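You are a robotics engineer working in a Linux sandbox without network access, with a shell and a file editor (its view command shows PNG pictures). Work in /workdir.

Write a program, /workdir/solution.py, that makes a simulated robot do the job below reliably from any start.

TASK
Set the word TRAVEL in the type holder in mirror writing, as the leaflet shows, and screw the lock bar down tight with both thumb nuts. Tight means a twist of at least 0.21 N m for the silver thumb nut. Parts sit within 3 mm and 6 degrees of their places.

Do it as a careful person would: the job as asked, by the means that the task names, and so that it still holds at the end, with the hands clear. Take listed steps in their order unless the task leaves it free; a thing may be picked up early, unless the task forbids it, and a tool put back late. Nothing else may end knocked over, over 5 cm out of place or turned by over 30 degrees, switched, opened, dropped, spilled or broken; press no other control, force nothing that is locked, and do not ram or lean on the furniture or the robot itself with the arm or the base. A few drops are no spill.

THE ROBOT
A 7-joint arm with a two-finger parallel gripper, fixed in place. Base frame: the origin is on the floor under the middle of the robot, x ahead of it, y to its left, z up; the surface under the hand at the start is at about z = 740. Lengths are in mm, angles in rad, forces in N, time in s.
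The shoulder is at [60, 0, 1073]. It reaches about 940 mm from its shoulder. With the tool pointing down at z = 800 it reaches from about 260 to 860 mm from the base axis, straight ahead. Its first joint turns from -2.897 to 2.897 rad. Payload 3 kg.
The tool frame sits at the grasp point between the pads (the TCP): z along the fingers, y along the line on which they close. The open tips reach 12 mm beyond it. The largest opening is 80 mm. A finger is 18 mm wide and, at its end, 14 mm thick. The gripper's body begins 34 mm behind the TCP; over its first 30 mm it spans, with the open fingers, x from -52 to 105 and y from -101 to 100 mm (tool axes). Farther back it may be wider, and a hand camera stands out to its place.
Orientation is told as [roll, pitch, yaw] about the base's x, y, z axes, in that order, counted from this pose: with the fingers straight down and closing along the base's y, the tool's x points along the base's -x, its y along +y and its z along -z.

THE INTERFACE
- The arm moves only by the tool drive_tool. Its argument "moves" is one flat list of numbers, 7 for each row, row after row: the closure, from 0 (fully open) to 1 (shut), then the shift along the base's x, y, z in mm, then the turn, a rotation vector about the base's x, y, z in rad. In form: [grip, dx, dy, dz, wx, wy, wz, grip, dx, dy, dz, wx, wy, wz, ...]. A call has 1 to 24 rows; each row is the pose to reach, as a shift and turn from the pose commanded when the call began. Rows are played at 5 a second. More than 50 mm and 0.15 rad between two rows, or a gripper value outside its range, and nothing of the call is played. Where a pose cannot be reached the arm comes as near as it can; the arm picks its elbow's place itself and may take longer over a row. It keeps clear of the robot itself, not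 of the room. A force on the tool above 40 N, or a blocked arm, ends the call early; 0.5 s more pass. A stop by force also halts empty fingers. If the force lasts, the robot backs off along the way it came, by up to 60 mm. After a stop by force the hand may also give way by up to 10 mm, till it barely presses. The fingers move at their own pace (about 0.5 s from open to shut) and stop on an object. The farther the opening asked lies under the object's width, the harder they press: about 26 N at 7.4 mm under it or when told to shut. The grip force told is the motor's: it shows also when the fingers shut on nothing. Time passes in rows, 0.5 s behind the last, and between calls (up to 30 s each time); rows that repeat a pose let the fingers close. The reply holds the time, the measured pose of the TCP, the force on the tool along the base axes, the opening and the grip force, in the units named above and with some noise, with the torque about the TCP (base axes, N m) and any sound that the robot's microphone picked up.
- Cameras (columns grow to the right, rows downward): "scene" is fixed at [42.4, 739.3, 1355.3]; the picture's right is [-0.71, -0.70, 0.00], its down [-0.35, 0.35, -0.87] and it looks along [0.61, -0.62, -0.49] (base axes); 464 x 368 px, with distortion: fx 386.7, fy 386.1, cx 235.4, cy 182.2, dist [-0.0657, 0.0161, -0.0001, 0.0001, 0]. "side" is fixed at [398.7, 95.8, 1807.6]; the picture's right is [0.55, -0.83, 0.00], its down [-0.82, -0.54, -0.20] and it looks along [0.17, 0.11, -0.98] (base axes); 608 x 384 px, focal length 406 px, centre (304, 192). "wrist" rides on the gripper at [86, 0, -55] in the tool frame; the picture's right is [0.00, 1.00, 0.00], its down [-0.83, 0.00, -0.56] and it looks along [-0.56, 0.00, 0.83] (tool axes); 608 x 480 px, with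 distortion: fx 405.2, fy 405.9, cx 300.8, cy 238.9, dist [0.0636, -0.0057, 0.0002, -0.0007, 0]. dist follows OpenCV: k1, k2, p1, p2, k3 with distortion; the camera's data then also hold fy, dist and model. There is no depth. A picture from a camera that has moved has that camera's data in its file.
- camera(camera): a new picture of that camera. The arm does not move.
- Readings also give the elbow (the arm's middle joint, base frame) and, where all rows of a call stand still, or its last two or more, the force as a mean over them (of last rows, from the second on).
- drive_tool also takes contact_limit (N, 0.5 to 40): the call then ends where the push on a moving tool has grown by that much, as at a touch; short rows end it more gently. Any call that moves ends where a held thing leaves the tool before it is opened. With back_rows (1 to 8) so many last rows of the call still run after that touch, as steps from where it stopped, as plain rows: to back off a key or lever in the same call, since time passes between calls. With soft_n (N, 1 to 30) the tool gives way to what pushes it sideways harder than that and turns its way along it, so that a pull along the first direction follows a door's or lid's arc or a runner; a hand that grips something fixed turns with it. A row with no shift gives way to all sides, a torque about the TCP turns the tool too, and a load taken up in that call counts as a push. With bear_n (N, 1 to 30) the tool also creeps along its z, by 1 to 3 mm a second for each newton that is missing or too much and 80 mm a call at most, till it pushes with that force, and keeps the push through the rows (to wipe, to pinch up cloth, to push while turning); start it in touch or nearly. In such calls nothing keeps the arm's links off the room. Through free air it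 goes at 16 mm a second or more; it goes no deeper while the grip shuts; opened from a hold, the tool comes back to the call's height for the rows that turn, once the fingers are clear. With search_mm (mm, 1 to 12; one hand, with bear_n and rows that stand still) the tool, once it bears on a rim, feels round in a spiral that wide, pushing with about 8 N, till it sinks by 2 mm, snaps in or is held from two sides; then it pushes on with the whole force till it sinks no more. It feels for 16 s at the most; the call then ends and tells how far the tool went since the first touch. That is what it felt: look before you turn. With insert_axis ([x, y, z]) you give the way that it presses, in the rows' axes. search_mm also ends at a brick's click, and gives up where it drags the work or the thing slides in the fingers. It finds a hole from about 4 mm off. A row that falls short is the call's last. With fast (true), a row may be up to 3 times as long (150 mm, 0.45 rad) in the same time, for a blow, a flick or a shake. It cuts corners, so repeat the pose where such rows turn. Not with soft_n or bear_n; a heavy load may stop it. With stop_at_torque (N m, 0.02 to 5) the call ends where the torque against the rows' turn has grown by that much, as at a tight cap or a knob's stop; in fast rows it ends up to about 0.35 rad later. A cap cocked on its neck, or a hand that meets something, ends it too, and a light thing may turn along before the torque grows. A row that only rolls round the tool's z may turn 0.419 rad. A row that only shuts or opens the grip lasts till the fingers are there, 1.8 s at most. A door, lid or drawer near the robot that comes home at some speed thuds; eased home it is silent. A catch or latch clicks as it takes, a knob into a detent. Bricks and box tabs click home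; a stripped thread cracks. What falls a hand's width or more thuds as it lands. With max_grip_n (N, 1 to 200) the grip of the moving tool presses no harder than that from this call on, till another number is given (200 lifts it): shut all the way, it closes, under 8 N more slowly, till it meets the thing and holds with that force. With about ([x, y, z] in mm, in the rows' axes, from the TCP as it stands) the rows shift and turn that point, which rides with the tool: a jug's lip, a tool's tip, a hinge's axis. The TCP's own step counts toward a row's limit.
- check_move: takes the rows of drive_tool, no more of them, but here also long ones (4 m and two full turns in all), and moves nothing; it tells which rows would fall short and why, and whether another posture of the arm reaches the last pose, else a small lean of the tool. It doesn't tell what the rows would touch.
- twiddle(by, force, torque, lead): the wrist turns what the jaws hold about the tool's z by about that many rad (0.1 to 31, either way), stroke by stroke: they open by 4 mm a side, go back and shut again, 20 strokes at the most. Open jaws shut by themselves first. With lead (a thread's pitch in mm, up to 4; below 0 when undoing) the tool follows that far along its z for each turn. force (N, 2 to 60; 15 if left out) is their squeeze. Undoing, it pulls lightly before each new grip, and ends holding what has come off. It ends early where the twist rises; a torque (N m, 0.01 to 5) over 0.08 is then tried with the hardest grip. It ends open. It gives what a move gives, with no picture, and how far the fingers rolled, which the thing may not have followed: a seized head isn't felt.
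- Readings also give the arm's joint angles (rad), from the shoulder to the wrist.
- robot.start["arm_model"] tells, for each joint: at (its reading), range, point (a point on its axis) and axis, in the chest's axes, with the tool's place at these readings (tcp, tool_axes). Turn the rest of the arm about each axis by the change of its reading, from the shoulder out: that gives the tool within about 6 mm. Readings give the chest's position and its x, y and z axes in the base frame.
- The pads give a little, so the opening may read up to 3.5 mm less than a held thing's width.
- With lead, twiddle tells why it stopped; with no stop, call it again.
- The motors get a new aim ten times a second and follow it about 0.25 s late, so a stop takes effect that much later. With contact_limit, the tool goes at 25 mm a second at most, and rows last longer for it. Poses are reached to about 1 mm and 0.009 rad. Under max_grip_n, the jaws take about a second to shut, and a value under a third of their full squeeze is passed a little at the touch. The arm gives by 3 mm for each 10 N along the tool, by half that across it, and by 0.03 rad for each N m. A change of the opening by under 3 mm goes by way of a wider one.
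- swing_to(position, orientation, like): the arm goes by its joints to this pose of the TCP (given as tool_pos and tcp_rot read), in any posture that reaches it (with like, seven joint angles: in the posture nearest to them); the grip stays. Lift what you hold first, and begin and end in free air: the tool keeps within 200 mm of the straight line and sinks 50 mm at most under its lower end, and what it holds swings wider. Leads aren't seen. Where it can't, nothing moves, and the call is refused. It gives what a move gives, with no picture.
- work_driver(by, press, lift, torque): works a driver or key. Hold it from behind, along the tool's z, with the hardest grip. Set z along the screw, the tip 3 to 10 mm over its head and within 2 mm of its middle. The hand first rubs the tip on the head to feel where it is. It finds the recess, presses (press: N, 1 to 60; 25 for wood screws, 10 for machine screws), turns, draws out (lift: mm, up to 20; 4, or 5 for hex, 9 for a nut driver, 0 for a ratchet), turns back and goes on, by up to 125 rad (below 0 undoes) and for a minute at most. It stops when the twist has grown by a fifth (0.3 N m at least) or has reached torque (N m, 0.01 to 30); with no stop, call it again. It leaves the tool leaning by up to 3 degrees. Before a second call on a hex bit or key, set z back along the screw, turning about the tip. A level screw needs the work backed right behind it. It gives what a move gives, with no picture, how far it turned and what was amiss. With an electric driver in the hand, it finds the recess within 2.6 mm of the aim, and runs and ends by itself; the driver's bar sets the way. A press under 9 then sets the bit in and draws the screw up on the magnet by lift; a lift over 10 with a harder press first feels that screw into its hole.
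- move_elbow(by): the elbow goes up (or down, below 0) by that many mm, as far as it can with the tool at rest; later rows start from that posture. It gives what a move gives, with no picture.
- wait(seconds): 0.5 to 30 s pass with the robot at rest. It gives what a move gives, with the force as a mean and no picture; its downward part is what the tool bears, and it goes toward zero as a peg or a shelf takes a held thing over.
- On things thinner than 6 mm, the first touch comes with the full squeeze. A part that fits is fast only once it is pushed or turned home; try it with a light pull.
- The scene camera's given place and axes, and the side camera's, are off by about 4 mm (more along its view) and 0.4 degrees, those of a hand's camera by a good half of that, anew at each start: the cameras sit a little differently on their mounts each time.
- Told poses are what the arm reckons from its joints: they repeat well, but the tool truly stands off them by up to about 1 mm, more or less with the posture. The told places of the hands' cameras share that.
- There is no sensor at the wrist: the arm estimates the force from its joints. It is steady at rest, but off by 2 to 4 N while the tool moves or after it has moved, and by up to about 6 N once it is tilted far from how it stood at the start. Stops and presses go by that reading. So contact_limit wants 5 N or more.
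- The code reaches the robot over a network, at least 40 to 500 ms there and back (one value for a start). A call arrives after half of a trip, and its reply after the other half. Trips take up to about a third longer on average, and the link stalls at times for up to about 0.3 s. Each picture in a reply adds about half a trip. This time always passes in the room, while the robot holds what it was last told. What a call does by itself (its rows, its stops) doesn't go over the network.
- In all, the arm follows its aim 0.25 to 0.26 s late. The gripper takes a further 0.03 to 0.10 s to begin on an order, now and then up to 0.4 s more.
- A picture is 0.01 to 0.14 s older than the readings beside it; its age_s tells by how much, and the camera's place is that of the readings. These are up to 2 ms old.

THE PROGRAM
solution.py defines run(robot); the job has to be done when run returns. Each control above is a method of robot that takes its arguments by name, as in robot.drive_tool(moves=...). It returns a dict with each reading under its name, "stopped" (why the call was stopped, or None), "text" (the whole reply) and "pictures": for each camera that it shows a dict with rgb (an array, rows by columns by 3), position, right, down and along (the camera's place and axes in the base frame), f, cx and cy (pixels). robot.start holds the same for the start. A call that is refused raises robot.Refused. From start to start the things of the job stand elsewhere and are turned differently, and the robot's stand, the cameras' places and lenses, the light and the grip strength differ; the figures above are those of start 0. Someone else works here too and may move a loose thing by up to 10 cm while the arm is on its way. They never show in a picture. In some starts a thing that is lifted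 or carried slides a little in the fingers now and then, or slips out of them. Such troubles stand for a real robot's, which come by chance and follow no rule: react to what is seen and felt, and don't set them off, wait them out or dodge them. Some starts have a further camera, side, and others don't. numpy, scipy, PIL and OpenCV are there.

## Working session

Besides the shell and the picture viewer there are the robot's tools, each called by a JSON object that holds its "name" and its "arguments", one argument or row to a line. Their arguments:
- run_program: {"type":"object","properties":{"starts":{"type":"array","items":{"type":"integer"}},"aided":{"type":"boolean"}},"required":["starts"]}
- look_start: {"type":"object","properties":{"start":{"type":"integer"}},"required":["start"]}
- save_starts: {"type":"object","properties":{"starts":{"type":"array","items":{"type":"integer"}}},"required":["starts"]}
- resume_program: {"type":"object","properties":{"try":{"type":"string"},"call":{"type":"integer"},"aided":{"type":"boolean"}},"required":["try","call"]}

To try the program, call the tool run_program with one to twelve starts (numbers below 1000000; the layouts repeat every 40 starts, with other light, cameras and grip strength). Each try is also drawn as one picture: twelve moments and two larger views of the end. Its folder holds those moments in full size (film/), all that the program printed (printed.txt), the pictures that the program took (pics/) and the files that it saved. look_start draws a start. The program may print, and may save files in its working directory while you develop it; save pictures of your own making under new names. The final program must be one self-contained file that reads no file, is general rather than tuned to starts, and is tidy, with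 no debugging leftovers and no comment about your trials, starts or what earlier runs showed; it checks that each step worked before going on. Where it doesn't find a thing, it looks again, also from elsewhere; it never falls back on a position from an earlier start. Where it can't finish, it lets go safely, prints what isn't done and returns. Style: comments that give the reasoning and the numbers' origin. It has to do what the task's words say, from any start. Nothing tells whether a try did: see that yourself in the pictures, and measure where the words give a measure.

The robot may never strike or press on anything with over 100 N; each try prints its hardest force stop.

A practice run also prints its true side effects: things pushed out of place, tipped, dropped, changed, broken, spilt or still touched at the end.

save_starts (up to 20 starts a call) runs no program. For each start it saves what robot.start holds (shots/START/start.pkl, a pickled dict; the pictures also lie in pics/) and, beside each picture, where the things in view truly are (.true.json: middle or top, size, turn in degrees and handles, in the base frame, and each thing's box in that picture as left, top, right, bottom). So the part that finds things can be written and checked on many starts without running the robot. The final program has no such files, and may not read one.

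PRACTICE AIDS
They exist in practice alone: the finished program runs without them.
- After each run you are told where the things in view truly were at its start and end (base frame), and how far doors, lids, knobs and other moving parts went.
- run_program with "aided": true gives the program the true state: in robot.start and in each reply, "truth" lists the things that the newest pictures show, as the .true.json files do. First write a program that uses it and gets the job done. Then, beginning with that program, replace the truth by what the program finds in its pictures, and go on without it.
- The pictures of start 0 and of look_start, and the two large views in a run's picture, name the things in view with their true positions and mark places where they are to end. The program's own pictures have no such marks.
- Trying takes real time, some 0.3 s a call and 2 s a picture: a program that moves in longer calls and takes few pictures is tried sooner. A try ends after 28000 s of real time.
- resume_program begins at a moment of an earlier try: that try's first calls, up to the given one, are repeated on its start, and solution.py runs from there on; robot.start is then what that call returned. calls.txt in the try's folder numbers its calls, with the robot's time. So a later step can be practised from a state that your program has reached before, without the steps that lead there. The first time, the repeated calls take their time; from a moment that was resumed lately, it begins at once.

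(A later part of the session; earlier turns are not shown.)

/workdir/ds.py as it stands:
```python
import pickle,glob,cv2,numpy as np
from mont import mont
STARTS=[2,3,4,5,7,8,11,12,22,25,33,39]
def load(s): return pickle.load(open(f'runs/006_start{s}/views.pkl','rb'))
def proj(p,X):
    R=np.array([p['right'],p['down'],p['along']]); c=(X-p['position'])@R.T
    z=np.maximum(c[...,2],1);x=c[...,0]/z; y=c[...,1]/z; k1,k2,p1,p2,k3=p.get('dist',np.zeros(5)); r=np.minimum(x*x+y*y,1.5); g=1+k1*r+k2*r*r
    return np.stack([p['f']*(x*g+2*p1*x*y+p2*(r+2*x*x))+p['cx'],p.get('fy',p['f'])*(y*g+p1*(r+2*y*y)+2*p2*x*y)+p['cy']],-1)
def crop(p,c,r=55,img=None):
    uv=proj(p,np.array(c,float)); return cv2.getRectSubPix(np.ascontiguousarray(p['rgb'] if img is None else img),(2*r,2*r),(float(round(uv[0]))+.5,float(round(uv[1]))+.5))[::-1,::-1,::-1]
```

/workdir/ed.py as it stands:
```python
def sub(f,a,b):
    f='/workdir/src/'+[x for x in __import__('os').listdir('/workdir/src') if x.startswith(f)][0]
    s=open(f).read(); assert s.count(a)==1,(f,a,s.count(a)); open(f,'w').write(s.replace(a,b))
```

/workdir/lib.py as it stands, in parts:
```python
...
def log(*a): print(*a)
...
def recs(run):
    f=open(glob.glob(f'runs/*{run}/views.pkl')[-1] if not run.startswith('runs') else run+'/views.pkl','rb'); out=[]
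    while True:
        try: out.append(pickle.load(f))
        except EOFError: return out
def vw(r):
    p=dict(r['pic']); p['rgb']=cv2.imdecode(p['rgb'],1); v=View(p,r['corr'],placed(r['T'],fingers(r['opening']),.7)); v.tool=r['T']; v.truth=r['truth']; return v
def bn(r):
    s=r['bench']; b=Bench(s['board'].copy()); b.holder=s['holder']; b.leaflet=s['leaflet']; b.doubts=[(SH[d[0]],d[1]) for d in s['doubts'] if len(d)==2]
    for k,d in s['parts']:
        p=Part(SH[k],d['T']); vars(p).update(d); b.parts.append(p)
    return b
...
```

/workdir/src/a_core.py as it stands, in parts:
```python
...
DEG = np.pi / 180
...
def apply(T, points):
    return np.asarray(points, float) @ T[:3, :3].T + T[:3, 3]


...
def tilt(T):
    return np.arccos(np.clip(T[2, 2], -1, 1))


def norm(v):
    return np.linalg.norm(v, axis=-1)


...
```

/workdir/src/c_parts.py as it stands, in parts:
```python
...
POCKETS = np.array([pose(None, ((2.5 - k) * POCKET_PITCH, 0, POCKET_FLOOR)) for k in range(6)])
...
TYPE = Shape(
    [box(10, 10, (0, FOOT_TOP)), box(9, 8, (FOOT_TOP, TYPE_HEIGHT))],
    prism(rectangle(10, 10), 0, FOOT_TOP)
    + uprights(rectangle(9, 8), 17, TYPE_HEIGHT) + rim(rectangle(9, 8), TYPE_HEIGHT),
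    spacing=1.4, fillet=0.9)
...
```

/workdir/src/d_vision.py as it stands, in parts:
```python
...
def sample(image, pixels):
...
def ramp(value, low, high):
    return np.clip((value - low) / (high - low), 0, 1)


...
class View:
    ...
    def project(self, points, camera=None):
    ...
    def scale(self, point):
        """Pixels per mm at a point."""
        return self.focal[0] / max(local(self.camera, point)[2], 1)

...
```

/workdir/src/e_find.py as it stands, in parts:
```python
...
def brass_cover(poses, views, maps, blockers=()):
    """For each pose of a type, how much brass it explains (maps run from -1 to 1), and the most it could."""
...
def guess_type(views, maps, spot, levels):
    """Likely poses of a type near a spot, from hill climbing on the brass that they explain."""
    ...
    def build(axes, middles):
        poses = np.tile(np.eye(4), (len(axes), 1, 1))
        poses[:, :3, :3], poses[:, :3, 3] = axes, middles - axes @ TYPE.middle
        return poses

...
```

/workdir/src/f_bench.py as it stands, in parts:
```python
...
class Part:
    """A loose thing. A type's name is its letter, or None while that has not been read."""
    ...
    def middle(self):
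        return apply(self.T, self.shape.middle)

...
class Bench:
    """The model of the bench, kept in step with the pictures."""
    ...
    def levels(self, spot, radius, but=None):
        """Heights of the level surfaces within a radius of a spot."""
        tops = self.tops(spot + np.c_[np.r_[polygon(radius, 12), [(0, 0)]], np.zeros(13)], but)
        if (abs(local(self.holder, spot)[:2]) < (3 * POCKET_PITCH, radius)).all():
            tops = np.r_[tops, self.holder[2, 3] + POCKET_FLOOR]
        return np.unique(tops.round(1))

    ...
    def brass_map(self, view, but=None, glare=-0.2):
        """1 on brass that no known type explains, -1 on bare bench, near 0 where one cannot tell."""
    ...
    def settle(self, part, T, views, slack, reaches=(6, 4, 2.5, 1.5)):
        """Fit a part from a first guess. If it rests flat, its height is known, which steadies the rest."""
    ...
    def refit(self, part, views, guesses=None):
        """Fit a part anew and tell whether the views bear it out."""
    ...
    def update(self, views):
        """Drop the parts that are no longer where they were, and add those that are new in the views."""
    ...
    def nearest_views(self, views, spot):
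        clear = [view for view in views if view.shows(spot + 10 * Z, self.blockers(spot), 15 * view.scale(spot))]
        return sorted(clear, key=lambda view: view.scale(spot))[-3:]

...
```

```bash
cd /workdir && sed -n 108,232p src/e_find.py; cat > q.py <<'E'
from lib import *
for run in ('037_start159','035_start79'):
  R=recs(run)
  for k in (18,36,53):
    b=bn(R[k]); views=[vw(R[k]),vw(R[k+1])]
    spot=np.array([474,-143,754.])
    near=b.nearest_views(views,spot)
    gs=guess_type(near,[b.brass_map(v) for v in near],spot,b.levels(spot,20))
    print(run,k,len(near))
    for g in gs:
        p=Part(TYPE,g); T,s=b.settle(p,g,near,np.array([3,3,3,.1,.1,.3]))
        print('   ',apply(g,TYPE.middle).round(),g[:3,2].round(2),'->',apply(T,TYPE.middle).round(),T[:3,2].round(2),round(s,2))
E
python q.py
```

```text
def silhouette(view, boxes, grow=0.0):
    mask = np.zeros(view.grey.shape, np.uint8)
    corners = np.array(list(itertools.product((-1, 1), repeat=3)))
    for middle, half in boxes:
        # Long boxes are drawn in pieces, since their ends may lie behind the camera.
        pieces = int(np.ceil(half[0] / 20))
        for x in (2 * np.arange(pieces) + 1 - pieces) * half[0] / pieces:
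            points = apply(middle, corners * (half / (pieces, 1, 1) + grow) + x * X)
            if local(view.camera, points)[:, 2].min() > 10:
                cv2.fillConvexPoly(mask, cv2.convexHull(view.project(points).round().astype(np.int32)), 1)
    return mask > 0


def type_facets():
    """Patches of a type's surface: middles, normals times areas, and 1 for brass or below 0 for the face."""
    middles, areas, signs = [], [], []
    for (middle, half), inner in zip(TYPE.boxes, (1, -1)):
        for axis, side in itertools.product(range(3), (-1, 1)):
            if (axis, side) != (2, inner):
                for spot in itertools.product((-0.75, 0, 0.75), repeat=2):
                    middles.append(apply(middle, np.insert(np.array(spot, float), axis, side) * half))
                    areas.append(np.eye(3)[axis] * side * half.prod() / half[axis])
                    signs.append(-0.4 if (axis, side) == (2, 1) else 1.0)
    return np.array(middles), np.array(areas), np.array(signs)


FACETS, FACET_AREAS, FACET_SIGNS = type_facets()


def brass_cover(poses, views, maps, blockers=()):
    """For each pose of a type, how much brass it explains (maps run from -1 to 1), and the most it could."""
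    axes, origins = poses[:, :3, :3], poses[:, :3, 3]
    points = np.einsum("nij,kj->nki", axes, FACETS) + origins[:, None]
    cover, most = 0.0, 1e-9
    for view, image in zip(views, maps):
        sight = unit(np.einsum("nji,nj->ni", axes, view.eye - origins) - TYPE.middle)
        shown = np.maximum(sight @ FACET_AREAS.T, 0) * FACET_SIGNS * ~hidden(blockers, points, view.eye)
        cover += (shown * sample(image, view.project(points))).sum(1)
        most += abs(shown).sum(1)
    return cover, most


def about_middle(shape, T, rotation):
    """T turned about the shape's middle, in its own axes."""
    return T @ pose(rotation, shape.middle - rotation @ shape.middle)


def resting_axes(shape, T, within):
    """T's axes set right to rest flat, if that takes less than an angle. A nut also rests on its head and its rim."""
    if tilt(T) < within:
        return turn(heading(T) * Z)
    if shape is NUT and tilt(T) > np.pi - within:
        return turn(heading(T) * Z) @ turn(np.pi * X)
    if shape is NUT and abs(tilt(T) - np.pi / 2) < within:
        z = unit(T[:3, 2] * (1, 1, 0))
        return np.c_[np.cross(Z, z), Z, z]
    return None


def rest_height(shape, axes):
    """How high a shape's middle is over the surface that it touches."""
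    return -((shape.skin - shape.middle) @ axes[2]).min()


def guess_type(views, maps, spot, levels):
    """Likely poses of a type near a spot, from hill climbing on the brass that they explain."""
    random = np.random.default_rng(0)

    def build(axes, middles):
        poses = np.tile(np.eye(4), (len(axes), 1, 1))
        poses[:, :3, :3], poses[:, :3, 3] = axes, middles - axes @ TYPE.middle
        return poses

    count, kept, tries = 3000, 40, 16
    lean = random.choice(np.array([0, 0, 0, 30, 60, 93, 93, 93, 93, 120, 180]) * DEG, count)
    spin = random.integers(0, 2, count) * 90 * DEG
    axes = Rotation.from_euler("ZYZ", np.c_[random.uniform(0, 2 * np.pi, count), lean, spin]).as_matrix()
    heights = random.choice(levels, count) + 19 * abs(np.cos(lean)) + 9 * np.sin(lean)
    middles = np.c_[spot[:2] + random.normal(0, 8, (count, 2)), heights]
    soft = [cv2.GaussianBlur(image, (0, 0), 1.2 * view.scale(spot)) for view, image in zip(views, maps)]
    best = np.argsort(-brass_cover(build(axes, middles), views, soft)[0])
    # Upright poses show less brass than lying ones, so they get places of their own in the field.
    best = np.r_[best[lean[best] == 0][:kept // 5], best[lean[best] > 0][:kept - kept // 5]]
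    axes, middles, upright = axes[best], middles[best], lean[best] == 0
    for spread in (3, 2, 1.5, 1, 0.7):
        steps = random.normal(0, spread, (kept, tries, 6)) * (1, 1, 0.3, 0.03, 0.03, 0.08)
        steps[:, 0] = 0
        steps[upright, :, 2:5] = 0
        new_axes = Rotation.from_rotvec(steps[..., 3:].reshape(-1, 3)).as_matrix() @ axes.repeat(tries, 0)
        new_middles = (middles[:, None] + steps[..., :3]).reshape(-1, 3)
        scores = brass_cover(build(new_axes, new_middles), views, soft)[0].reshape(kept, tries)
        best = np.arange(kept) * tries + scores.argmax(1)
        axes, middles = new_axes[best], new_middles[best]
    chosen = []
    for k in np.argsort(-scores.max(1)):
        rivals = [j for j in chosen if upright[j] == upright[k]]
        if len(rivals) < (2 if upright[k] else 5) and all(
                norm(middles[k] - middles[j]) > 4 or axes[k, :, 2] @ axes[j, :, 2] < 0.95 for j in rivals):
            chosen.append(k)
    return list(build(axes[chosen], middles[chosen]))


def read_letter(T, views, blockers=()):
    """A type's letter or None, its pose with y toward the letter's top, and the pixels per mm on its face."""
    face = apply(T, TYPE_HEIGHT * Z)
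    ticks = np.arange(-25, 25.1) * GLYPH_STEP / 2
    corners = apply(T, grid((-6, 6), (-6, 6), TYPE_HEIGHT + 0.5))

    def sharpness(view):
        return view.scale(face) * (unit(view.eye - face) @ T[:3, 2]) * view.shows(corners, blockers).all()

    view = max(views, key=sharpness)
    if sharpness(view) < 0.8:
        return None, T, 0.0
    patch = sample(view.grey, view.project(apply(T, grid(ticks, -ticks, TYPE_HEIGHT))))
    scores = []
    for name, glyph in GLYPHS.items():
        template = cv2.GaussianBlur(cv2.resize(glyph, None, fx=2, fy=2), (0, 0), 2.2 / sharpness(view))
        scores += [(cv2.matchTemplate(np.rot90(patch, -quarter).copy(), template, cv2.TM_CCOEFF_NORMED).max(),
                    name, quarter) for quarter in range(4)]
    (second, _, _), (best, name, quarter) = sorted(scores)[-2:]
    # V and an upturned A correlate at 0.95, so the margin is taken on what each leaves unexplained.
    if best < 0.8 or best - second < min(0.04, 0.5 * (1 - best)):
        return None, T, 0.0
    return name, T @ pose(turn(90 * DEG * quarter * Z)), sharpness(view)
037_start159 18 2
    [ 474. -145.  749.] [-0.43 -0.9   0.03] -> [ 475. -145.  748.] [-0.4  -0.92  0.01] 0.19
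    [ 477. -143.  749.] [ 0.49  0.84 -0.23] -> [ 476. -143.  750.] [ 0.46  0.86 -0.2 ] 0.2
    [ 479. -144.  750.] [-0.15 -0.98  0.15] -> [ 480. -144.  750.] [-0.15 -0.97  0.19] 0.22
    [ 478. -145.  747.] [ 0.09 -0.99 -0.09] -> [ 479. -145.  748.] [ 0.03 -0.99 -0.11] 0.18
    [ 474. -141.  755.] [ 0.54  0.67 -0.51] -> [ 474. -142.  755.] [ 0.54  0.69 -0.49] 0.18
    [ 476. -147.  758.] [0. 0. 1.] -> [ 476. -145.  758.] [-0. -0.  1.] 0.18
037_start159 36 2
    [ 478. -142.  749.] [ 0.49  0.87 -0.09] -> [ 478. -141.  749.] [ 0.46  0.89 -0.03] 0.13
    [ 476. -145.  751.] [ 0.36  0.93 -0.03] -> [ 475. -145.  751.] [ 0.38  0.92 -0.  ] 0.15
    [ 476. -146.  752.] [ 0.37 -0.88 -0.31] -> [ 476. -146.  752.] [ 0.32 -0.92 -0.2 ] 0.15
    [ 475. -143.  749.] [-0.3   0.95  0.  ] -> [ 474. -144.  748.] [-0.26  0.96 -0.06] 0.24
    [ 477. -147.  748.] [ 0.33 -0.94 -0.06] -> [ 477. -147.  749.] [ 0.3  -0.96 -0.01] 0.18
    [ 476. -140.  758.] [0. 0. 1.] -> [ 475. -142.  758.] [-0. -0.  1.] 0.18
037_start159 53 2
    [ 475. -146.  748.] [-0.41 -0.91 -0.11] -> [ 474. -146.  749.] [-0.48 -0.87 -0.08] 0.18
    [ 477. -147.  747.] [ 0.23 -0.97 -0.04] -> [ 477. -147.  747.] [ 0.27 -0.96 -0.08] 0.14
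    [ 478. -147.  748.] [-0.12 -0.99 -0.01] -> [ 479. -146.  749.] [-0.1  -0.99  0.04] 0.21
    [ 473. -144.  751.] [-0.53 -0.8  -0.27] -> [ 473. -144.  751.] [-0.58 -0.8  -0.17] 0.2
    [ 475. -140.  755.] [ 0.72  0.42 -0.55] -> [ 475. -142.  754.] [ 0.73  0.36 -0.58] 0.15
    [ 474. -152.  758.] [0. 0. 1.] -> [ 473. -151.  758.] [ 0. -0.  1.] 0.18
035_start79 18 2
    [ 479. -142.  749.] [ 0.53  0.8  -0.27] -> [ 479. -143.  749.] [ 0.49  0.83 -0.24] 0.16
    [ 477. -145.  750.] [ 0.12 -0.98 -0.13] -> [ 476. -144.  753.] [ 0.05 -0.99 -0.12] 0.22
    [ 475. -145.  748.] [-0.46 -0.88  0.11] -> [ 475. -145.  748.] [-0.46 -0.88  0.1 ] 0.17
    [ 475. -145.  750.] [ 0.45 -0.89 -0.03] -> [ 475. -145.  751.] [ 0.44 -0.9   0.02] 0.17
    [ 478. -143.  750.] [0.44 0.9  0.02] -> [ 477. -143.  751.] [ 0.44  0.9  -0.04] 0.14
    [ 476. -146.  759.] [0. 0. 1.] -> [ 476. -146.  759.] [0. 0. 1.] 0.16
    [ 474. -150.  759.] [0. 0. 1.] -> [ 474. -150.  759.] [ 0. -0.  1.] 0.17
035_start79 36 2
    [ 477. -144.  751.] [0.35 0.94 0.04] -> [ 477. -144.  750.] [0.36 0.93 0.08] 0.13
    [ 475. -144.  749.] [-0.26  0.96 -0.09] -> [ 474. -144.  750.] [-0.26  0.96 -0.1 ] 0.22
    [ 478. -145.  752.] [ 0.3  -0.89 -0.34] -> [ 477. -145.  753.] [ 0.29 -0.91 -0.29] 0.15
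    [ 477. -143.  752.] [ 0.53  0.82 -0.23] -> [ 476. -144.  752.] [ 0.57  0.77 -0.29] 0.13
    [ 475. -147.  756.] [ 0.23 -0.87 -0.43] -> [ 474. -146.  757.] [ 0.19 -0.9  -0.39] 0.12
    [ 476. -140.  759.] [0. 0. 1.] -> [ 476. -140.  759.] [-0. -0.  1.] 0.17
035_start79 53 2
    [ 475. -146.  748.] [-0.36 -0.92 -0.15] -> [ 475. -146.  749.] [-0.46 -0.87 -0.16] 0.18
    [ 477. -147.  748.] [ 0.25 -0.97  0.01] -> [ 477. -146.  750.] [ 0.26 -0.97  0.03] 0.14
    [ 472. -146.  749.] [-0.99  0.11  0.04] -> [ 473. -145.  750.] [-0.99  0.11 -0.  ] 0.26
    [ 477. -143.  750.] [ 0.94  0.35 -0.04] -> [ 476. -142.  752.] [ 0.96  0.29 -0.05] 0.2
    [ 476. -140.  755.] [ 0.73  0.42 -0.53] -> [ 475. -141.  755.] [ 0.72  0.34 -0.61] 0.17
    [ 475. -151.  759.] [0. 0. 1.] -> [ 475. -150.  759.] [-0. -0.  1.] 0.15
```

```bash
cd /workdir && cat src/d_vision.py; sed -n '/^class Shape/,$p' src/b_shapes.py; grep -n "TYPE" src/c_parts.py
```

```text
# ---------------------------------------------------------------- pictures

def sample(image, pixels):
    flat = np.ascontiguousarray(pixels, np.float32).reshape(-1, 2)
    count = len(flat)
    # OpenCV takes at most 32767 rows or columns, so the points are laid out in rows of 1024.
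    rows = np.pad(flat, ((0, 1024 - count % 1024), (0, 0))).reshape(-1, 1024, 2)
    values = cv2.remap(image, rows, None, cv2.INTER_LINEAR, borderMode=cv2.BORDER_REPLICATE)
    return values.reshape((-1,) + image.shape[2:])[:count].reshape(pixels.shape[:-1] + image.shape[2:])


def ramp(value, low, high):
    return np.clip((value - low) / (high - low), 0, 1)


def told_pose(picture):
    axes = np.array([picture["right"], picture["down"], picture["along"]]).T
    return pose(Rotation.from_matrix(axes).as_matrix(), picture["position"])


class View:
    """A picture with its camera, its colour maps and the fingers that stand in it."""

    def __init__(self, picture, correction=np.eye(4), fingers=()):
        self.told = told_pose(picture)
        self.camera = self.told @ correction
        self.fingers = list(fingers)
        self.focal = np.array([picture["f"], picture.get("fy", picture["f"])])
        self.centre = np.array([picture["cx"], picture["cy"]])
        self.lens = np.array(picture.get("dist", np.zeros(5)), float)
        self.rgb = cv2.GaussianBlur(np.asarray(picture["rgb"], np.float32), (0, 0), 0.7)
        self.size = np.array(self.rgb.shape[1::-1])
        self.grey = self.rgb.mean(2)
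        # Log ratios of the channels hardly change in the hand's shadow. Board and bench are
        # equally yellow and fill most of a picture, so the median gives the colour cast.
        r, g, b = np.moveaxis(np.log(self.rgb + 4), 2, 0)
        cast = np.clip(np.median((r + g) / 2 - b), -0.25, 0.3)
        # Grey things and the board, which is 0.26 less red, give two peaks; the grey one is set to zero.
        greys, some = np.arange(-0.18, 0.14, 0.005), (r - g)[::6, ::6].reshape(-1, 1)
        votes = ramp(-abs(abs(some - greys + 0.13) - 0.13), -0.05, 0).sum(0)
        self.redness = (r - g - greys[votes.argmax()]).astype(np.float32)
        # Brass reads 1.0 to 1.6 on this scale, wood and the types' faces up to 0.5.
        self.brass = ramp(np.minimum(r, g) - b - cast, 0.45, 0.75).astype(np.float32)
        self.glare = self.rgb[..., :2].min(2) > 240

    @property
    def eye(self):
        return self.camera[:3, 3]

    def project(self, points, camera=None):
        seen = local(self.camera if camera is None else camera, points)
        x, y = np.moveaxis(seen[..., :2] / np.maximum(seen[..., 2:], 1), -1, 0)
        k1, k2, p1, p2, k3 = self.lens
        r2 = np.minimum(x * x + y * y, 1.5)  # the lens model folds back far outside the picture
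        bend = 1 + r2 * (k1 + r2 * (k2 + r2 * k3))
        bent = np.stack([x * bend + 2 * p1 * x * y + p2 * (r2 + 2 * x * x),
                         y * bend + 2 * p2 * x * y + p1 * (r2 + 2 * y * y)], -1)
        return np.where(seen[..., 2:] > 1, bent * self.focal + self.centre, -1e3).clip(-1e4, 1e4)

    def rays(self, pixels):
        flat = (np.reshape(pixels, (-1, 1, 2)) - self.centre) / self.focal
        straight = cv2.undistortPoints(flat, np.eye(3), self.lens)[:, 0]
        return unit(np.c_[straight, np.ones(len(straight))]) @ self.camera[:3, :3].T

    def on_level(self, pixels, z):
        rays = self.rays(pixels)
        return self.eye + rays * ((z - self.eye[2]) / np.minimum(rays[:, 2:], -1e-3))

    def scale(self, point):
        """Pixels per mm at a point."""
        return self.focal[0] / max(local(self.camera, point)[2], 1)

    def shows(self, points, blockers=(), margin=4):
        pixels = self.project(points)
        inside = ((pixels > margin) & (pixels < self.size - 1 - margin)).all(-1)
        return inside & ~hidden(self.fingers + list(blockers), points, self.eye)


def match_edges(shape, T, view, blockers, reach):
    """Pair a shape's visible edge points with the nearest strong colour step across them.

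    Gives the points, the pixels found, the edges' normals in the picture and weights from 0 to 1.
    """
    eye = local(T, view.eye)
    sight = unit(eye - shape.points)
    first, second = (sight * shape.first).sum(1) > 0.03, (sight * shape.second).sum(1) > 0.03
    keep = np.where(shape.rounded, first ^ second, first | second)
    keep &= ~hidden(placed(np.eye(4), shape.opaque, -0.05), shape.points, eye)
    keep &= view.shows(apply(T, shape.points), blockers)
    # A rounded-off edge shows where the line of sight grazes it or, between two seen faces, at its middle.
    corner, graze = shape.first + shape.second, unit(np.cross(shape.tangents, sight))
    out = np.where((first & second)[:, None], unit(corner), graze * np.sign((graze * corner).sum(1, keepdims=True)))
    points = (shape.points + shape.fillet * (out - corner))[keep]
    pixels = view.project(apply(T, points))
    along = unit(view.project(apply(T, points + 0.5 * shape.tangents[keep])) - pixels)
    normals = along[:, ::-1] * (1, -1)

    steps = np.arange(-reach - 1, reach + 1.1, 0.5)
    line = pixels[:, None] + steps[:, None] * normals[:, None]
    colours = sum(sample(view.rgb, line + k * along[:, None]) for k in (-1.5, 0, 1.5)) / 3
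    slope = colours[:, 2:] - colours[:, :-2]
    # A change of hue counts threefold: shadows and the board's grid only change the brightness.
    strength = norm(3 * slope - 2 * slope.mean(2, keepdims=True))
    left, middle, right = strength[:, :-2], strength[:, 1:-1], strength[:, 2:]
    peak = (middle >= left) & (middle > right)
    where = steps[2:-2] + peak * 0.25 * (right - left) / np.maximum(2 * middle - left - right, 1e-6)
    contrast = middle / (colours[:, 2:-2].mean(2) + 40)
    merit = peak * np.sqrt(np.minimum(contrast, 0.4)) * np.exp(-(where / reach) ** 2)
    best = np.arange(len(points)), merit.argmax(1)
    weights = peak[best] * ramp(contrast[best], 0.03, 0.12)
    return points, pixels + where[best][:, None] * normals, normals, weights


def misses(match, T, view, camera=None):
    points, found, normals, _ = match
    return ((view.project(apply(T, points), camera) - found) * normals).sum(1)


def robust_step(errors, weights, priors, count, spread):
    """Gauss-Newton on pixel errors, with Cauchy weights against wrong pairs."""
    step = np.zeros(count)
    for _ in range(2):
        both = np.r_[errors(step), priors(step)]
        slopes = np.array([np.r_[errors(step + d), priors(step + d)] - both
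                           for d in 1e-4 * np.eye(count)]).T / 1e-4
        trust = np.ones(len(both))
        trust[:len(weights)] = weights / (1 + (both[:len(weights)] / spread) ** 2)
        step -= np.linalg.solve(slopes.T * trust @ slopes, slopes.T * trust @ both)
    return step


def drift(shape, A, B, axes=np.eye(3)):
    """How a shape's middle shifts and how it turns from pose A to pose B, in the given axes."""
    shift = apply(B, shape.middle) - apply(A, shape.middle)
    return np.r_[shift @ axes, turn_vector(B[:3, :3] @ A[:3, :3].T) @ axes]


FREE = np.array([20, 20, 20, 0.5, 0.5, 0.5])
LEVEL = np.array([20, 20, 0.3, 0.001, 0.001, 0.5])  # resting flat at a known height


def fit(shape, T, views, blockers=(), slack=FREE, prior=None, axes=np.eye(3), reaches=(6, 4, 2.5, 1.5)):
    """Pull a pose onto the edges in the views. Gives it with the share of edges that agree.

    slack tells how far the pose may shift along and turn about the axes, away from the prior.
    """
    prior = T if prior is None else prior

    def strayed(step):
        return drift(shape, prior, nudged(T, step), axes) / slack

    for reach in reaches:
        pairs = [(match_edges(shape, T, view, blockers, reach), view) for view in views]
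        weights = np.concatenate([match[3] for match, _ in pairs])
        if len(weights) < 12:
            return T, 0.0

        def errors(step):
            moved = nudged(T, step)
            return np.concatenate([misses(match, moved, view) for match, view in pairs])

        T = nudged(T, robust_step(errors, weights, strayed, 6, reach / 3))
    play = shape.play * max(view.scale(apply(T, shape.middle)) for view in views)
    return T, float(np.mean(weights * ramp(play - abs(errors(np.zeros(6))), -1.6, -0.4)))
class Shape:
    """Boxes that a thing fills, boxes that surely hide what is behind, and points on its edges."""

    def __init__(self, boxes, edges, spacing, opaque=None, symmetry=1, fillet=0.0, play=0.0):
        self.boxes, self.edges, self.fillet = boxes, edges, fillet
        self.play = play  # how far an edge may rightly stand off the model
        self.twins = [pose(turn(2 * np.pi * k / symmetry * Z)) for k in range(symmetry)]
        self.opaque = boxes if opaque is None else opaque
        rows = []
        for a, b, first, second, rounded in edges:
            count = max(1, round(norm(b - a) / spacing))
            rows += [(a + (b - a) * (k + 1) / (count + 1), unit(b - a), first, second, rounded)
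                     for k in range(count)]
        self.points, self.tangents, self.first, self.second, self.rounded = map(np.array, zip(*rows))
        self.skin = skin(boxes, 6)
        self.middle = (self.skin.min(0) + self.skin.max(0)) / 2
12:FOOT_TOP, TYPE_HEIGHT = 15.5, 38.0
26:TYPE = Shape(
27:    [box(10, 10, (0, FOOT_TOP)), box(9, 8, (FOOT_TOP, TYPE_HEIGHT))],
29:    + uprights(rectangle(9, 8), 17, TYPE_HEIGHT) + rim(rectangle(9, 8), TYPE_HEIGHT),
```

```bash
cd /workdir && cp -r src src_037 && python - <<'E'
from ed import sub
sub('e_','''def about_middle(shape, T, rotation):''','''def by_brass(views, maps, spot):
    """A merit for poses of a type: the brass that they explain."""
    soft = [cv2.GaussianBlur(image, (0, 0), 1.2 * view.scale(spot)) for view, image in zip(views, maps)]
    return lambda poses: brass_cover(poses, views, soft)[0]


def by_edges(views, maps, spot):
    """The merit where types touch, so that one laid across them explains the brass too: contrast under its edges."""
    contrasts = []
    for view in views:
        slopes = [cv2.Sobel(np.log(view.rgb + 20), -1, dx, 1 - dx) for dx in (0, 1)]
        contrast = ramp(norm(np.dstack(slopes)), 0.2, 0.8).astype(np.float32)
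        contrasts.append(cv2.GaussianBlur(contrast, (0, 0), 0.7 * view.scale(spot)))

    def merit(poses):
        axes, origins = poses[:, :3, :3], poses[:, :3, 3]
        points = np.einsum("nij,kj->nki", axes, TYPE.points[::3]) + origins[:, None]
        total = np.minimum(np.divide(*brass_cover(poses, views, maps)), 0.7)
        for view, image in zip(views, contrasts):
            sight = np.einsum("nji,nj->ni", axes, view.eye - origins) - TYPE.middle
            shown = np.maximum(sight @ TYPE.first[::3].T, sight @ TYPE.second[::3].T) > 0
            total += np.average(sample(image, view.project(points)), 1, shown) / len(views)
        return total

    return merit


def about_middle(shape, T, rotation):''')
sub('e_','''def guess_type(views, maps, spot, levels):
    """Likely poses of a type near a spot, from hill climbing on the brass that they explain."""''','''def guess_type(merit, spot, levels):
    """Likely poses of a type near a spot, from hill climbing on a merit."""''')
sub('e_','''    soft = [cv2.GaussianBlur(image, (0, 0), 1.2 * view.scale(spot)) for view, image in zip(views, maps)]
    best = np.argsort(-brass_cover(build(axes, middles), views, soft)[0])
''','''    best = np.argsort(-merit(build(axes, middles)))
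''')
sub('e_','brass_cover(build(new_axes, new_middles), views, soft)[0].reshape','merit(build(new_axes, new_middles)).reshape')
sub('f_','''            guesses = guess_type(near, [self.brass_map(view) for view in near], spot, self.levels(spot, 20))
            guesses += [T for T in self.holder @ POCKETS if norm(apply(T, TYPE.middle) - spot) < 35]
            if self.refit(part, near, guesses):
''','''            maps, levels = [self.brass_map(view) for view in near], self.levels(spot, 20)
            pockets = [T for T in self.holder @ POCKETS if norm(apply(T, TYPE.middle) - spot) < 35]
            if any(self.refit(part, near, guess_type(by(near, maps, spot), spot, levels) + pockets)
                   for by in (by_brass, by_edges)):
''')
E
cat > q.py <<'E'
from lib import *
for run in ('037_start159','035_start79'):
  R=recs(run)
  for k in (18,36,53):
    b=bn(R[k]); views=[vw(R[k]),vw(R[k+1])]
    spot=np.array([474,-143,754.])
    near=b.nearest_views(views,spot); t=time.time()
    gs=guess_type(by_edges(near,[b.brass_map(v) for v in near],spot),spot,b.levels(spot,20))
    print(run,k,len(near),round(time.time()-t,2))
    for g in gs:
        p=Part(TYPE,g); T,s=b.settle(p,g,near,np.array([3,3,3,.1,.1,.3]))
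        print('   ',apply(g,TYPE.middle).round(),g[:3,2].round(2),'->',apply(T,TYPE.middle).round(),T[:3,2].round(2),round(s,2))
    b.update(views); print([(p.name,p.middle.round()) for p in b.parts if p.fallen])
E
python q.py
```

```text
037_start159 18 2 0.35
    [ 474. -133.  749.] [-0.99 -0.12 -0.12] -> [ 474. -133.  748.] [-0.99 -0.1  -0.1 ] 0.71
    [ 471. -153.  749.] [-0.96  0.27 -0.  ] -> [ 470. -154.  749.] [-0.96  0.28 -0.01] 0.55
    [ 475. -135.  748.] [ 0.99  0.11 -0.01] -> [ 475. -135.  749.] [0.98 0.13 0.15] 0.42
    [ 470. -145.  748.] [ 0.27 -0.96  0.07] -> [ 470. -145.  748.] [ 0.2  -0.97  0.11] 0.28
    [ 471. -134.  757.] [-0.9  -0.14  0.41] -> [ 472. -134.  757.] [-0.91 -0.17  0.37] 0.25
    [ 483. -132.  758.] [0. 0. 1.] -> [ 484. -132.  759.] [0. 0. 1.] 0.27
    [ 473. -152.  758.] [0. 0. 1.] -> [ 473. -151.  759.] [ 0. -0.  1.] 0.27
[('L', array([ 474., -133.,  748.])), ('R', array([ 470., -155.,  749.]))]
037_start159 36 2 0.3
    [ 471. -154.  749.] [-0.96  0.28 -0.05] -> [ 471. -154.  748.] [-0.96  0.28 -0.04] 0.71
    [ 473. -133.  749.] [-0.99 -0.11 -0.1 ] -> [ 474. -133.  748.] [-0.99 -0.1  -0.12] 0.71
    [ 467. -143.  751.] [ 0.41  0.89 -0.18] -> [ 467. -143.  750.] [ 0.33  0.93 -0.16] 0.39
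    [ 485. -141.  750.] [ 0.    0.99 -0.11] -> [ 486. -140.  750.] [ 0.02  0.99 -0.16] 0.36
    [ 480. -147.  751.] [ 0.35  0.92 -0.17] -> [ 480. -148.  751.] [ 0.35  0.92 -0.19] 0.27
    [ 481. -156.  758.] [0. 0. 1.] -> [ 481. -156.  758.] [-0.  0.  1.] 0.24
    [ 484. -137.  758.] [0. 0. 1.] -> [ 485. -137.  758.] [0. 0. 1.] 0.22
[('R', array([ 471., -155.,  748.])), (None, array([ 474., -135.,  749.]))]
037_start159 53 2 0.3
    [ 471. -154.  748.] [-0.97  0.2  -0.14] -> [ 471. -154.  749.] [-0.96  0.26 -0.04] 0.75
    [ 474. -134.  749.] [-0.98 -0.14 -0.15] -> [ 474. -133.  749.] [-0.99 -0.13 -0.08] 0.64
    [ 464. -141.  749.] [ 0.08  0.99 -0.15] -> [ 464. -142.  747.] [ 0.11  0.97 -0.2 ] 0.34
    [ 466. -143.  748.] [-0.01 -1.   -0.05] -> [ 466. -143.  749.] [-0.   -1.    0.02] 0.36
    [ 474. -135.  748.] [-0.97  0.22 -0.08] -> [ 474. -135.  750.] [-0.98  0.18 -0.11] 0.28
    [ 482. -141.  758.] [0. 0. 1.] -> [ 483. -142.  758.] [ 0. -0.  1.] 0.25
[('R', array([ 471., -154.,  749.])), (None, array([ 474., -133.,  748.]))]
035_start79 18 2 0.28
    [ 475. -133.  749.] [-0.98 -0.1  -0.15] -> [ 475. -133.  748.] [-0.99 -0.1  -0.12] 0.77
    [ 471. -154.  750.] [-0.96  0.27 -0.03] -> [ 471. -154.  749.] [-0.96  0.27 -0.03] 0.54
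    [ 475. -133.  750.] [0.98 0.19 0.03] -> [ 476. -134.  750.] [0.98 0.14 0.11] 0.41
    [ 470. -144.  748.] [ 0.18 -0.98 -0.03] -> [ 469. -144.  748.] [ 0.13 -0.99 -0.01] 0.35
    [ 484. -132.  759.] [0. 0. 1.] -> [ 484. -131.  760.] [0. 0. 1.] 0.28
    [ 483. -148.  750.] [-0.2  -0.98 -0.02] -> [ 483. -147.  753.] [-0.23 -0.97 -0.05] 0.34
    [ 470. -151.  759.] [0. 0. 1.] -> [ 469. -151.  760.] [-0.  0.  1.] 0.3
[('R', array([ 472., -154.,  749.])), ('L', array([ 475., -133.,  749.]))]
035_start79 36 2 0.29
    [ 472. -154.  750.] [-0.97  0.25 -0.07] -> [ 472. -154.  749.] [-0.97  0.26 -0.05] 0.81
    [ 474. -135.  750.] [-0.99 -0.13 -0.09] -> [ 475. -134.  750.] [-0.99 -0.08 -0.12] 0.42
    [ 475. -148.  749.] [-0.93  0.26 -0.24] -> [ 476. -147.  747.] [-0.94  0.25 -0.21] 0.33
    [ 471. -143.  749.] [-0.07  1.   -0.05] -> [ 470. -144.  750.] [-0.02  1.   -0.07] 0.24
    [ 483. -140.  750.] [ 0.19  0.98 -0.11] -> [ 484. -139.  750.] [ 0.19  0.98 -0.1 ] 0.21
    [ 482. -156.  759.] [0. 0. 1.] -> [ 482. -156.  759.] [0. 0. 1.] 0.24
    [ 485. -136.  759.] [0. 0. 1.] -> [ 486. -135.  759.] [0. 0. 1.] 0.22
[('R', array([ 472., -154.,  749.])), (None, array([ 475., -133.,  749.]))]
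035_start79 53 2 0.28
    [ 472. -154.  748.] [-0.97  0.24 -0.07] -> [ 472. -154.  749.] [-0.97  0.26 -0.04] 0.73
    [ 475. -134.  750.] [-0.99 -0.16 -0.03] -> [ 475. -133.  749.] [-0.99 -0.13 -0.07] 0.65
    [ 471. -153.  752.] [-0.96  0.25 -0.08] -> [ 472. -154.  749.] [-0.97  0.26 -0.04] 0.73
    [ 475. -135.  749.] [0.99 0.09 0.09] -> [ 475. -134.  750.] [0.98 0.12 0.13] 0.46
    [ 466. -141.  748.] [ 0.1   0.99 -0.1 ] -> [ 465. -142.  747.] [ 0.12  0.98 -0.17] 0.3
    [ 482. -140.  759.] [0. 0. 1.] -> [ 484. -141.  759.] [ 0. -0.  1.] 0.22
    [ 469. -142.  759.] [0. 0. 1.] -> [ 469. -142.  759.] [-0.  0.  1.] 0.2
[('R', array([ 472., -154.,  749.]))]
```

```bash
cd /workdir && cat t5.py; cat > t6.py <<'E'
# replay every update; report each type that only the edge merit finds, with its error against the truth
from lib import *
import re
_by=by_edges; flag=[0]
def by_edges(*a): flag[0]=1; return _by(*a)
_bb=by_brass
def by_brass(*a): flag[0]=0; return _bb(*a)
_rf=Bench.refit; out=[]
def refit(self,part,views,guesses=None):
    r=_rf(self,part,views,guesses)
    if part.shape is TYPE and guesses is not None and flag[0]: out.append((r,part))
    return r
Bench.refit=refit
for d in sorted(glob.glob('runs/'+sys.argv[1]+'*')):
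    R=recs(d); n=0
    for l in open(d+'/log.txt'):
        m=re.match(r' update (\[[^\]]*\])',l)
        if not m or "('T'" not in l: continue
        ks=eval(m.group(1)); b=bn(R[ks[-1]]); views=[vw(R[k]) for k in ks]
        if b.leaflet is None: s=R[min(ks[-1]+1,len(R)-1)]['bench']; b.leaflet=s['leaflet']; b.board=s['board']
        if R[ks[-1]]['held']: continue
        out.clear(); b.update(views); n+=len(out)
        tr=[t for v in views for t in v.truth if 'letter' in t['name']]
        for r,p in out:
            if r:
                t=min(tr,key=lambda t:norm(p.middle-t['centre'])) if tr else None
                print(d,ks[0],p.name,p.middle.round(),round(tilt(p.T)/DEG),'|',t and (t['name'][13],round(norm(p.middle-t['centre']),1),t['tilt']))
    print(d,'fallbacks',n,flush=True)
E
(timeout 560 python t6.py 037 > o1.txt 2>&1 &) ; timeout 560 python t6.py 035 > o2.txt 2>&1; sleep 5; cat o1.txt o2.txt | cut -c1-150
```

```text
# replay first survey of runs
from lib import *
for d in sorted(sum([glob.glob(f'runs/{a}*') for a in sys.argv[1:]],[])):
    f=open(d+'/views.pkl','rb'); R=[pickle.load(f) for _ in range(18)]
    k0=max(k for k,r in enumerate(R) if r['bench'] and r['bench']['leaflet'] is None and not r['bench']['parts'])
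    b=bn(R[k0+1]); b.parts=[]; b.doubts=[]
    b.update([vw(r) for r in R[k0-7:k0+1]])
    tr={}
    for r in R[k0-7:k0+1]:
        for t in r['truth']: tr[t['name']+str(np.round(np.array(t['centre'][:2])/20)) if 'nut' in t['name'] else t['name']]=t
    print(d[5:],[x for x in compare(b,list(tr.values())) if not x.startswith('doubt1')],flush=True)
runs/037_start103 fallbacks 0
runs/037_start109 fallbacks 0
runs/037_start110 fallbacks 0
runs/037_start111 fallbacks 0
runs/037_start116 fallbacks 0
runs/037_start119 fallbacks 0
runs/035_start41 fallbacks 0
runs/035_start46 fallbacks 0
runs/035_start52 fallbacks 0
runs/035_start56 fallbacks 0
runs/035_start57 fallbacks 0
runs/035_start58 fallbacks 0
runs/035_start60 fallbacks 0
runs/035_start72 fallbacks 0
runs/035_start73 fallbacks 0
runs/035_start74 fallbacks 0
runs/035_start75 fallbacks 0
runs/035_start79 fallbacks 0
```

```bash
cd /workdir && pkill -f t6.py; sed -i 's/^_rf=Bench.refit/import lib; lib.by_edges=by_edges; lib.by_brass=by_brass\n_rf=Bench.refit/' t6.py; (timeout 560 python t6.py 03[27] > o1.txt 2>&1 &) ; timeout 560 python t6.py 03[345] > o2.txt 2>&1; while pgrep -f t6.py >/dev/null; do sleep 2; done; cat o1.txt o2.txt | grep -v "fallbacks 0" | cut -c1-150
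```

```text
runs/032_start23 5 A [484. 146. 758.] 0 | ('a', np.float64(0.8), 0)
runs/032_start23 fallbacks 1
runs/032_start36 5 E [485.  85. 759.] 0 | ('e', np.float64(1.7), 0)
runs/032_start36 fallbacks 1
runs/032_start37 13 L [485. 144. 759.] 0 | ('l', np.float64(0.5), 0)
runs/032_start37 30 L [486. 144. 758.] 0 | ('l', np.float64(1.0), 0)
runs/032_start37 32 None [488. 146. 762.] 16 | ('l', np.float64(4.9), 0)
runs/032_start37 fallbacks 3
runs/037_start103 5 L [486. 208. 759.] 0 | ('l', np.float64(0.7), 0)
runs/037_start103 fallbacks 2
runs/037_start116 5 E [486.  85. 759.] 0 | ('e', np.float64(0.9), 0)
runs/037_start116 fallbacks 1
runs/037_start119 5 None [ 476. -135.  748.] 96 | ('l', np.float64(3.0), 95)
runs/037_start119 18 R [ 471. -156.  749.] 93 | ('r', np.float64(1.8), 93)
runs/037_start119 fallbacks 2
runs/037_start159 5 None [ 475. -133.  748.] 96 | ('l', np.float64(2.2), 95)
runs/037_start159 18 L [ 474. -133.  748.] 95 | ('l', np.float64(1.8), 95)
runs/037_start159 24 None [ 474. -135.  748.] 93 | ('l', np.float64(2.7), 95)
runs/037_start159 28 None [ 475. -133.  748.] 97 | ('l', np.float64(2.4), 95)
runs/037_start159 36 R [ 471. -155.  748.] 93 | ('r', np.float64(1.7), 93)
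runs/037_start159 38 None [ 472. -154.  748.] 96 | ('r', np.float64(2.6), 93)
runs/037_start159 53 R [ 471. -154.  749.] 92 | ('r', np.float64(1.3), 93)
runs/037_start159 53 None [ 474. -133.  748.] 96 | ('l', np.float64(1.8), 95)
runs/037_start159 55 None [ 474. -134.  748.] 95 | ('l', np.float64(2.0), 95)
runs/037_start159 fallbacks 9
runs/037_start82 fallbacks 5
runs/037_start84 fallbacks 1
runs/037_start85 fallbacks 1
runs/037_start91 fallbacks 1
runs/033_start42 fallbacks 4
runs/033_start44 fallbacks 2
runs/033_start45 5 None [814. 350. 758.] 55 | ('v', np.float64(0.8), 57)
runs/033_start45 56 None [813. 350. 758.] 55 | ('v', np.float64(1.0), 57)
runs/033_start45 fallbacks 3
runs/033_start51 fallbacks 1
runs/033_start66 fallbacks 1
runs/034_start47 fallbacks 1
runs/034_start62 fallbacks 1
runs/034_start64 fallbacks 2
runs/035_start46 73 None [419. -38. 749.] 94 | ('l', np.float64(1.5), 95)
runs/035_start46 fallbacks 2
runs/035_start52 fallbacks 2
runs/035_start58 31 E [508. 356. 759.] 0 | ('e', np.float64(0.9), 0)
runs/035_start58 fallbacks 1
runs/035_start74 5 None [274. 567. 760.] 21 | ('e', np.float64(3.1), 0)
runs/035_start74 fallbacks 1
runs/035_start79 5 None [ 472. -155.  749.] 93 | ('r', np.float64(1.3), 93)
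runs/035_start79 18 R [ 472. -154.  749.] 93 | ('r', np.float64(1.4), 93)
runs/035_start79 24 None [ 475. -134.  749.] 94 | ('l', np.float64(1.8), 95)
runs/035_start79 24 None [ 472. -154.  750.] 94 | ('r', np.float64(1.0), 93)
runs/035_start79 28 None [ 475. -133.  748.] 97 | ('l', np.float64(1.8), 95)
runs/035_start79 36 R [ 472. -154.  749.] 93 | ('r', np.float64(1.2), 93)
runs/035_start79 38 None [ 475. -133.  749.] 96 | ('l', np.float64(1.4), 95)
runs/035_start79 38 None [ 471. -152.  751.] 86 | ('r', np.float64(3.3), 93)
runs/035_start79 53 R [ 472. -154.  749.] 92 | ('r', np.float64(1.3), 93)
runs/035_start79 fallbacks 10
```

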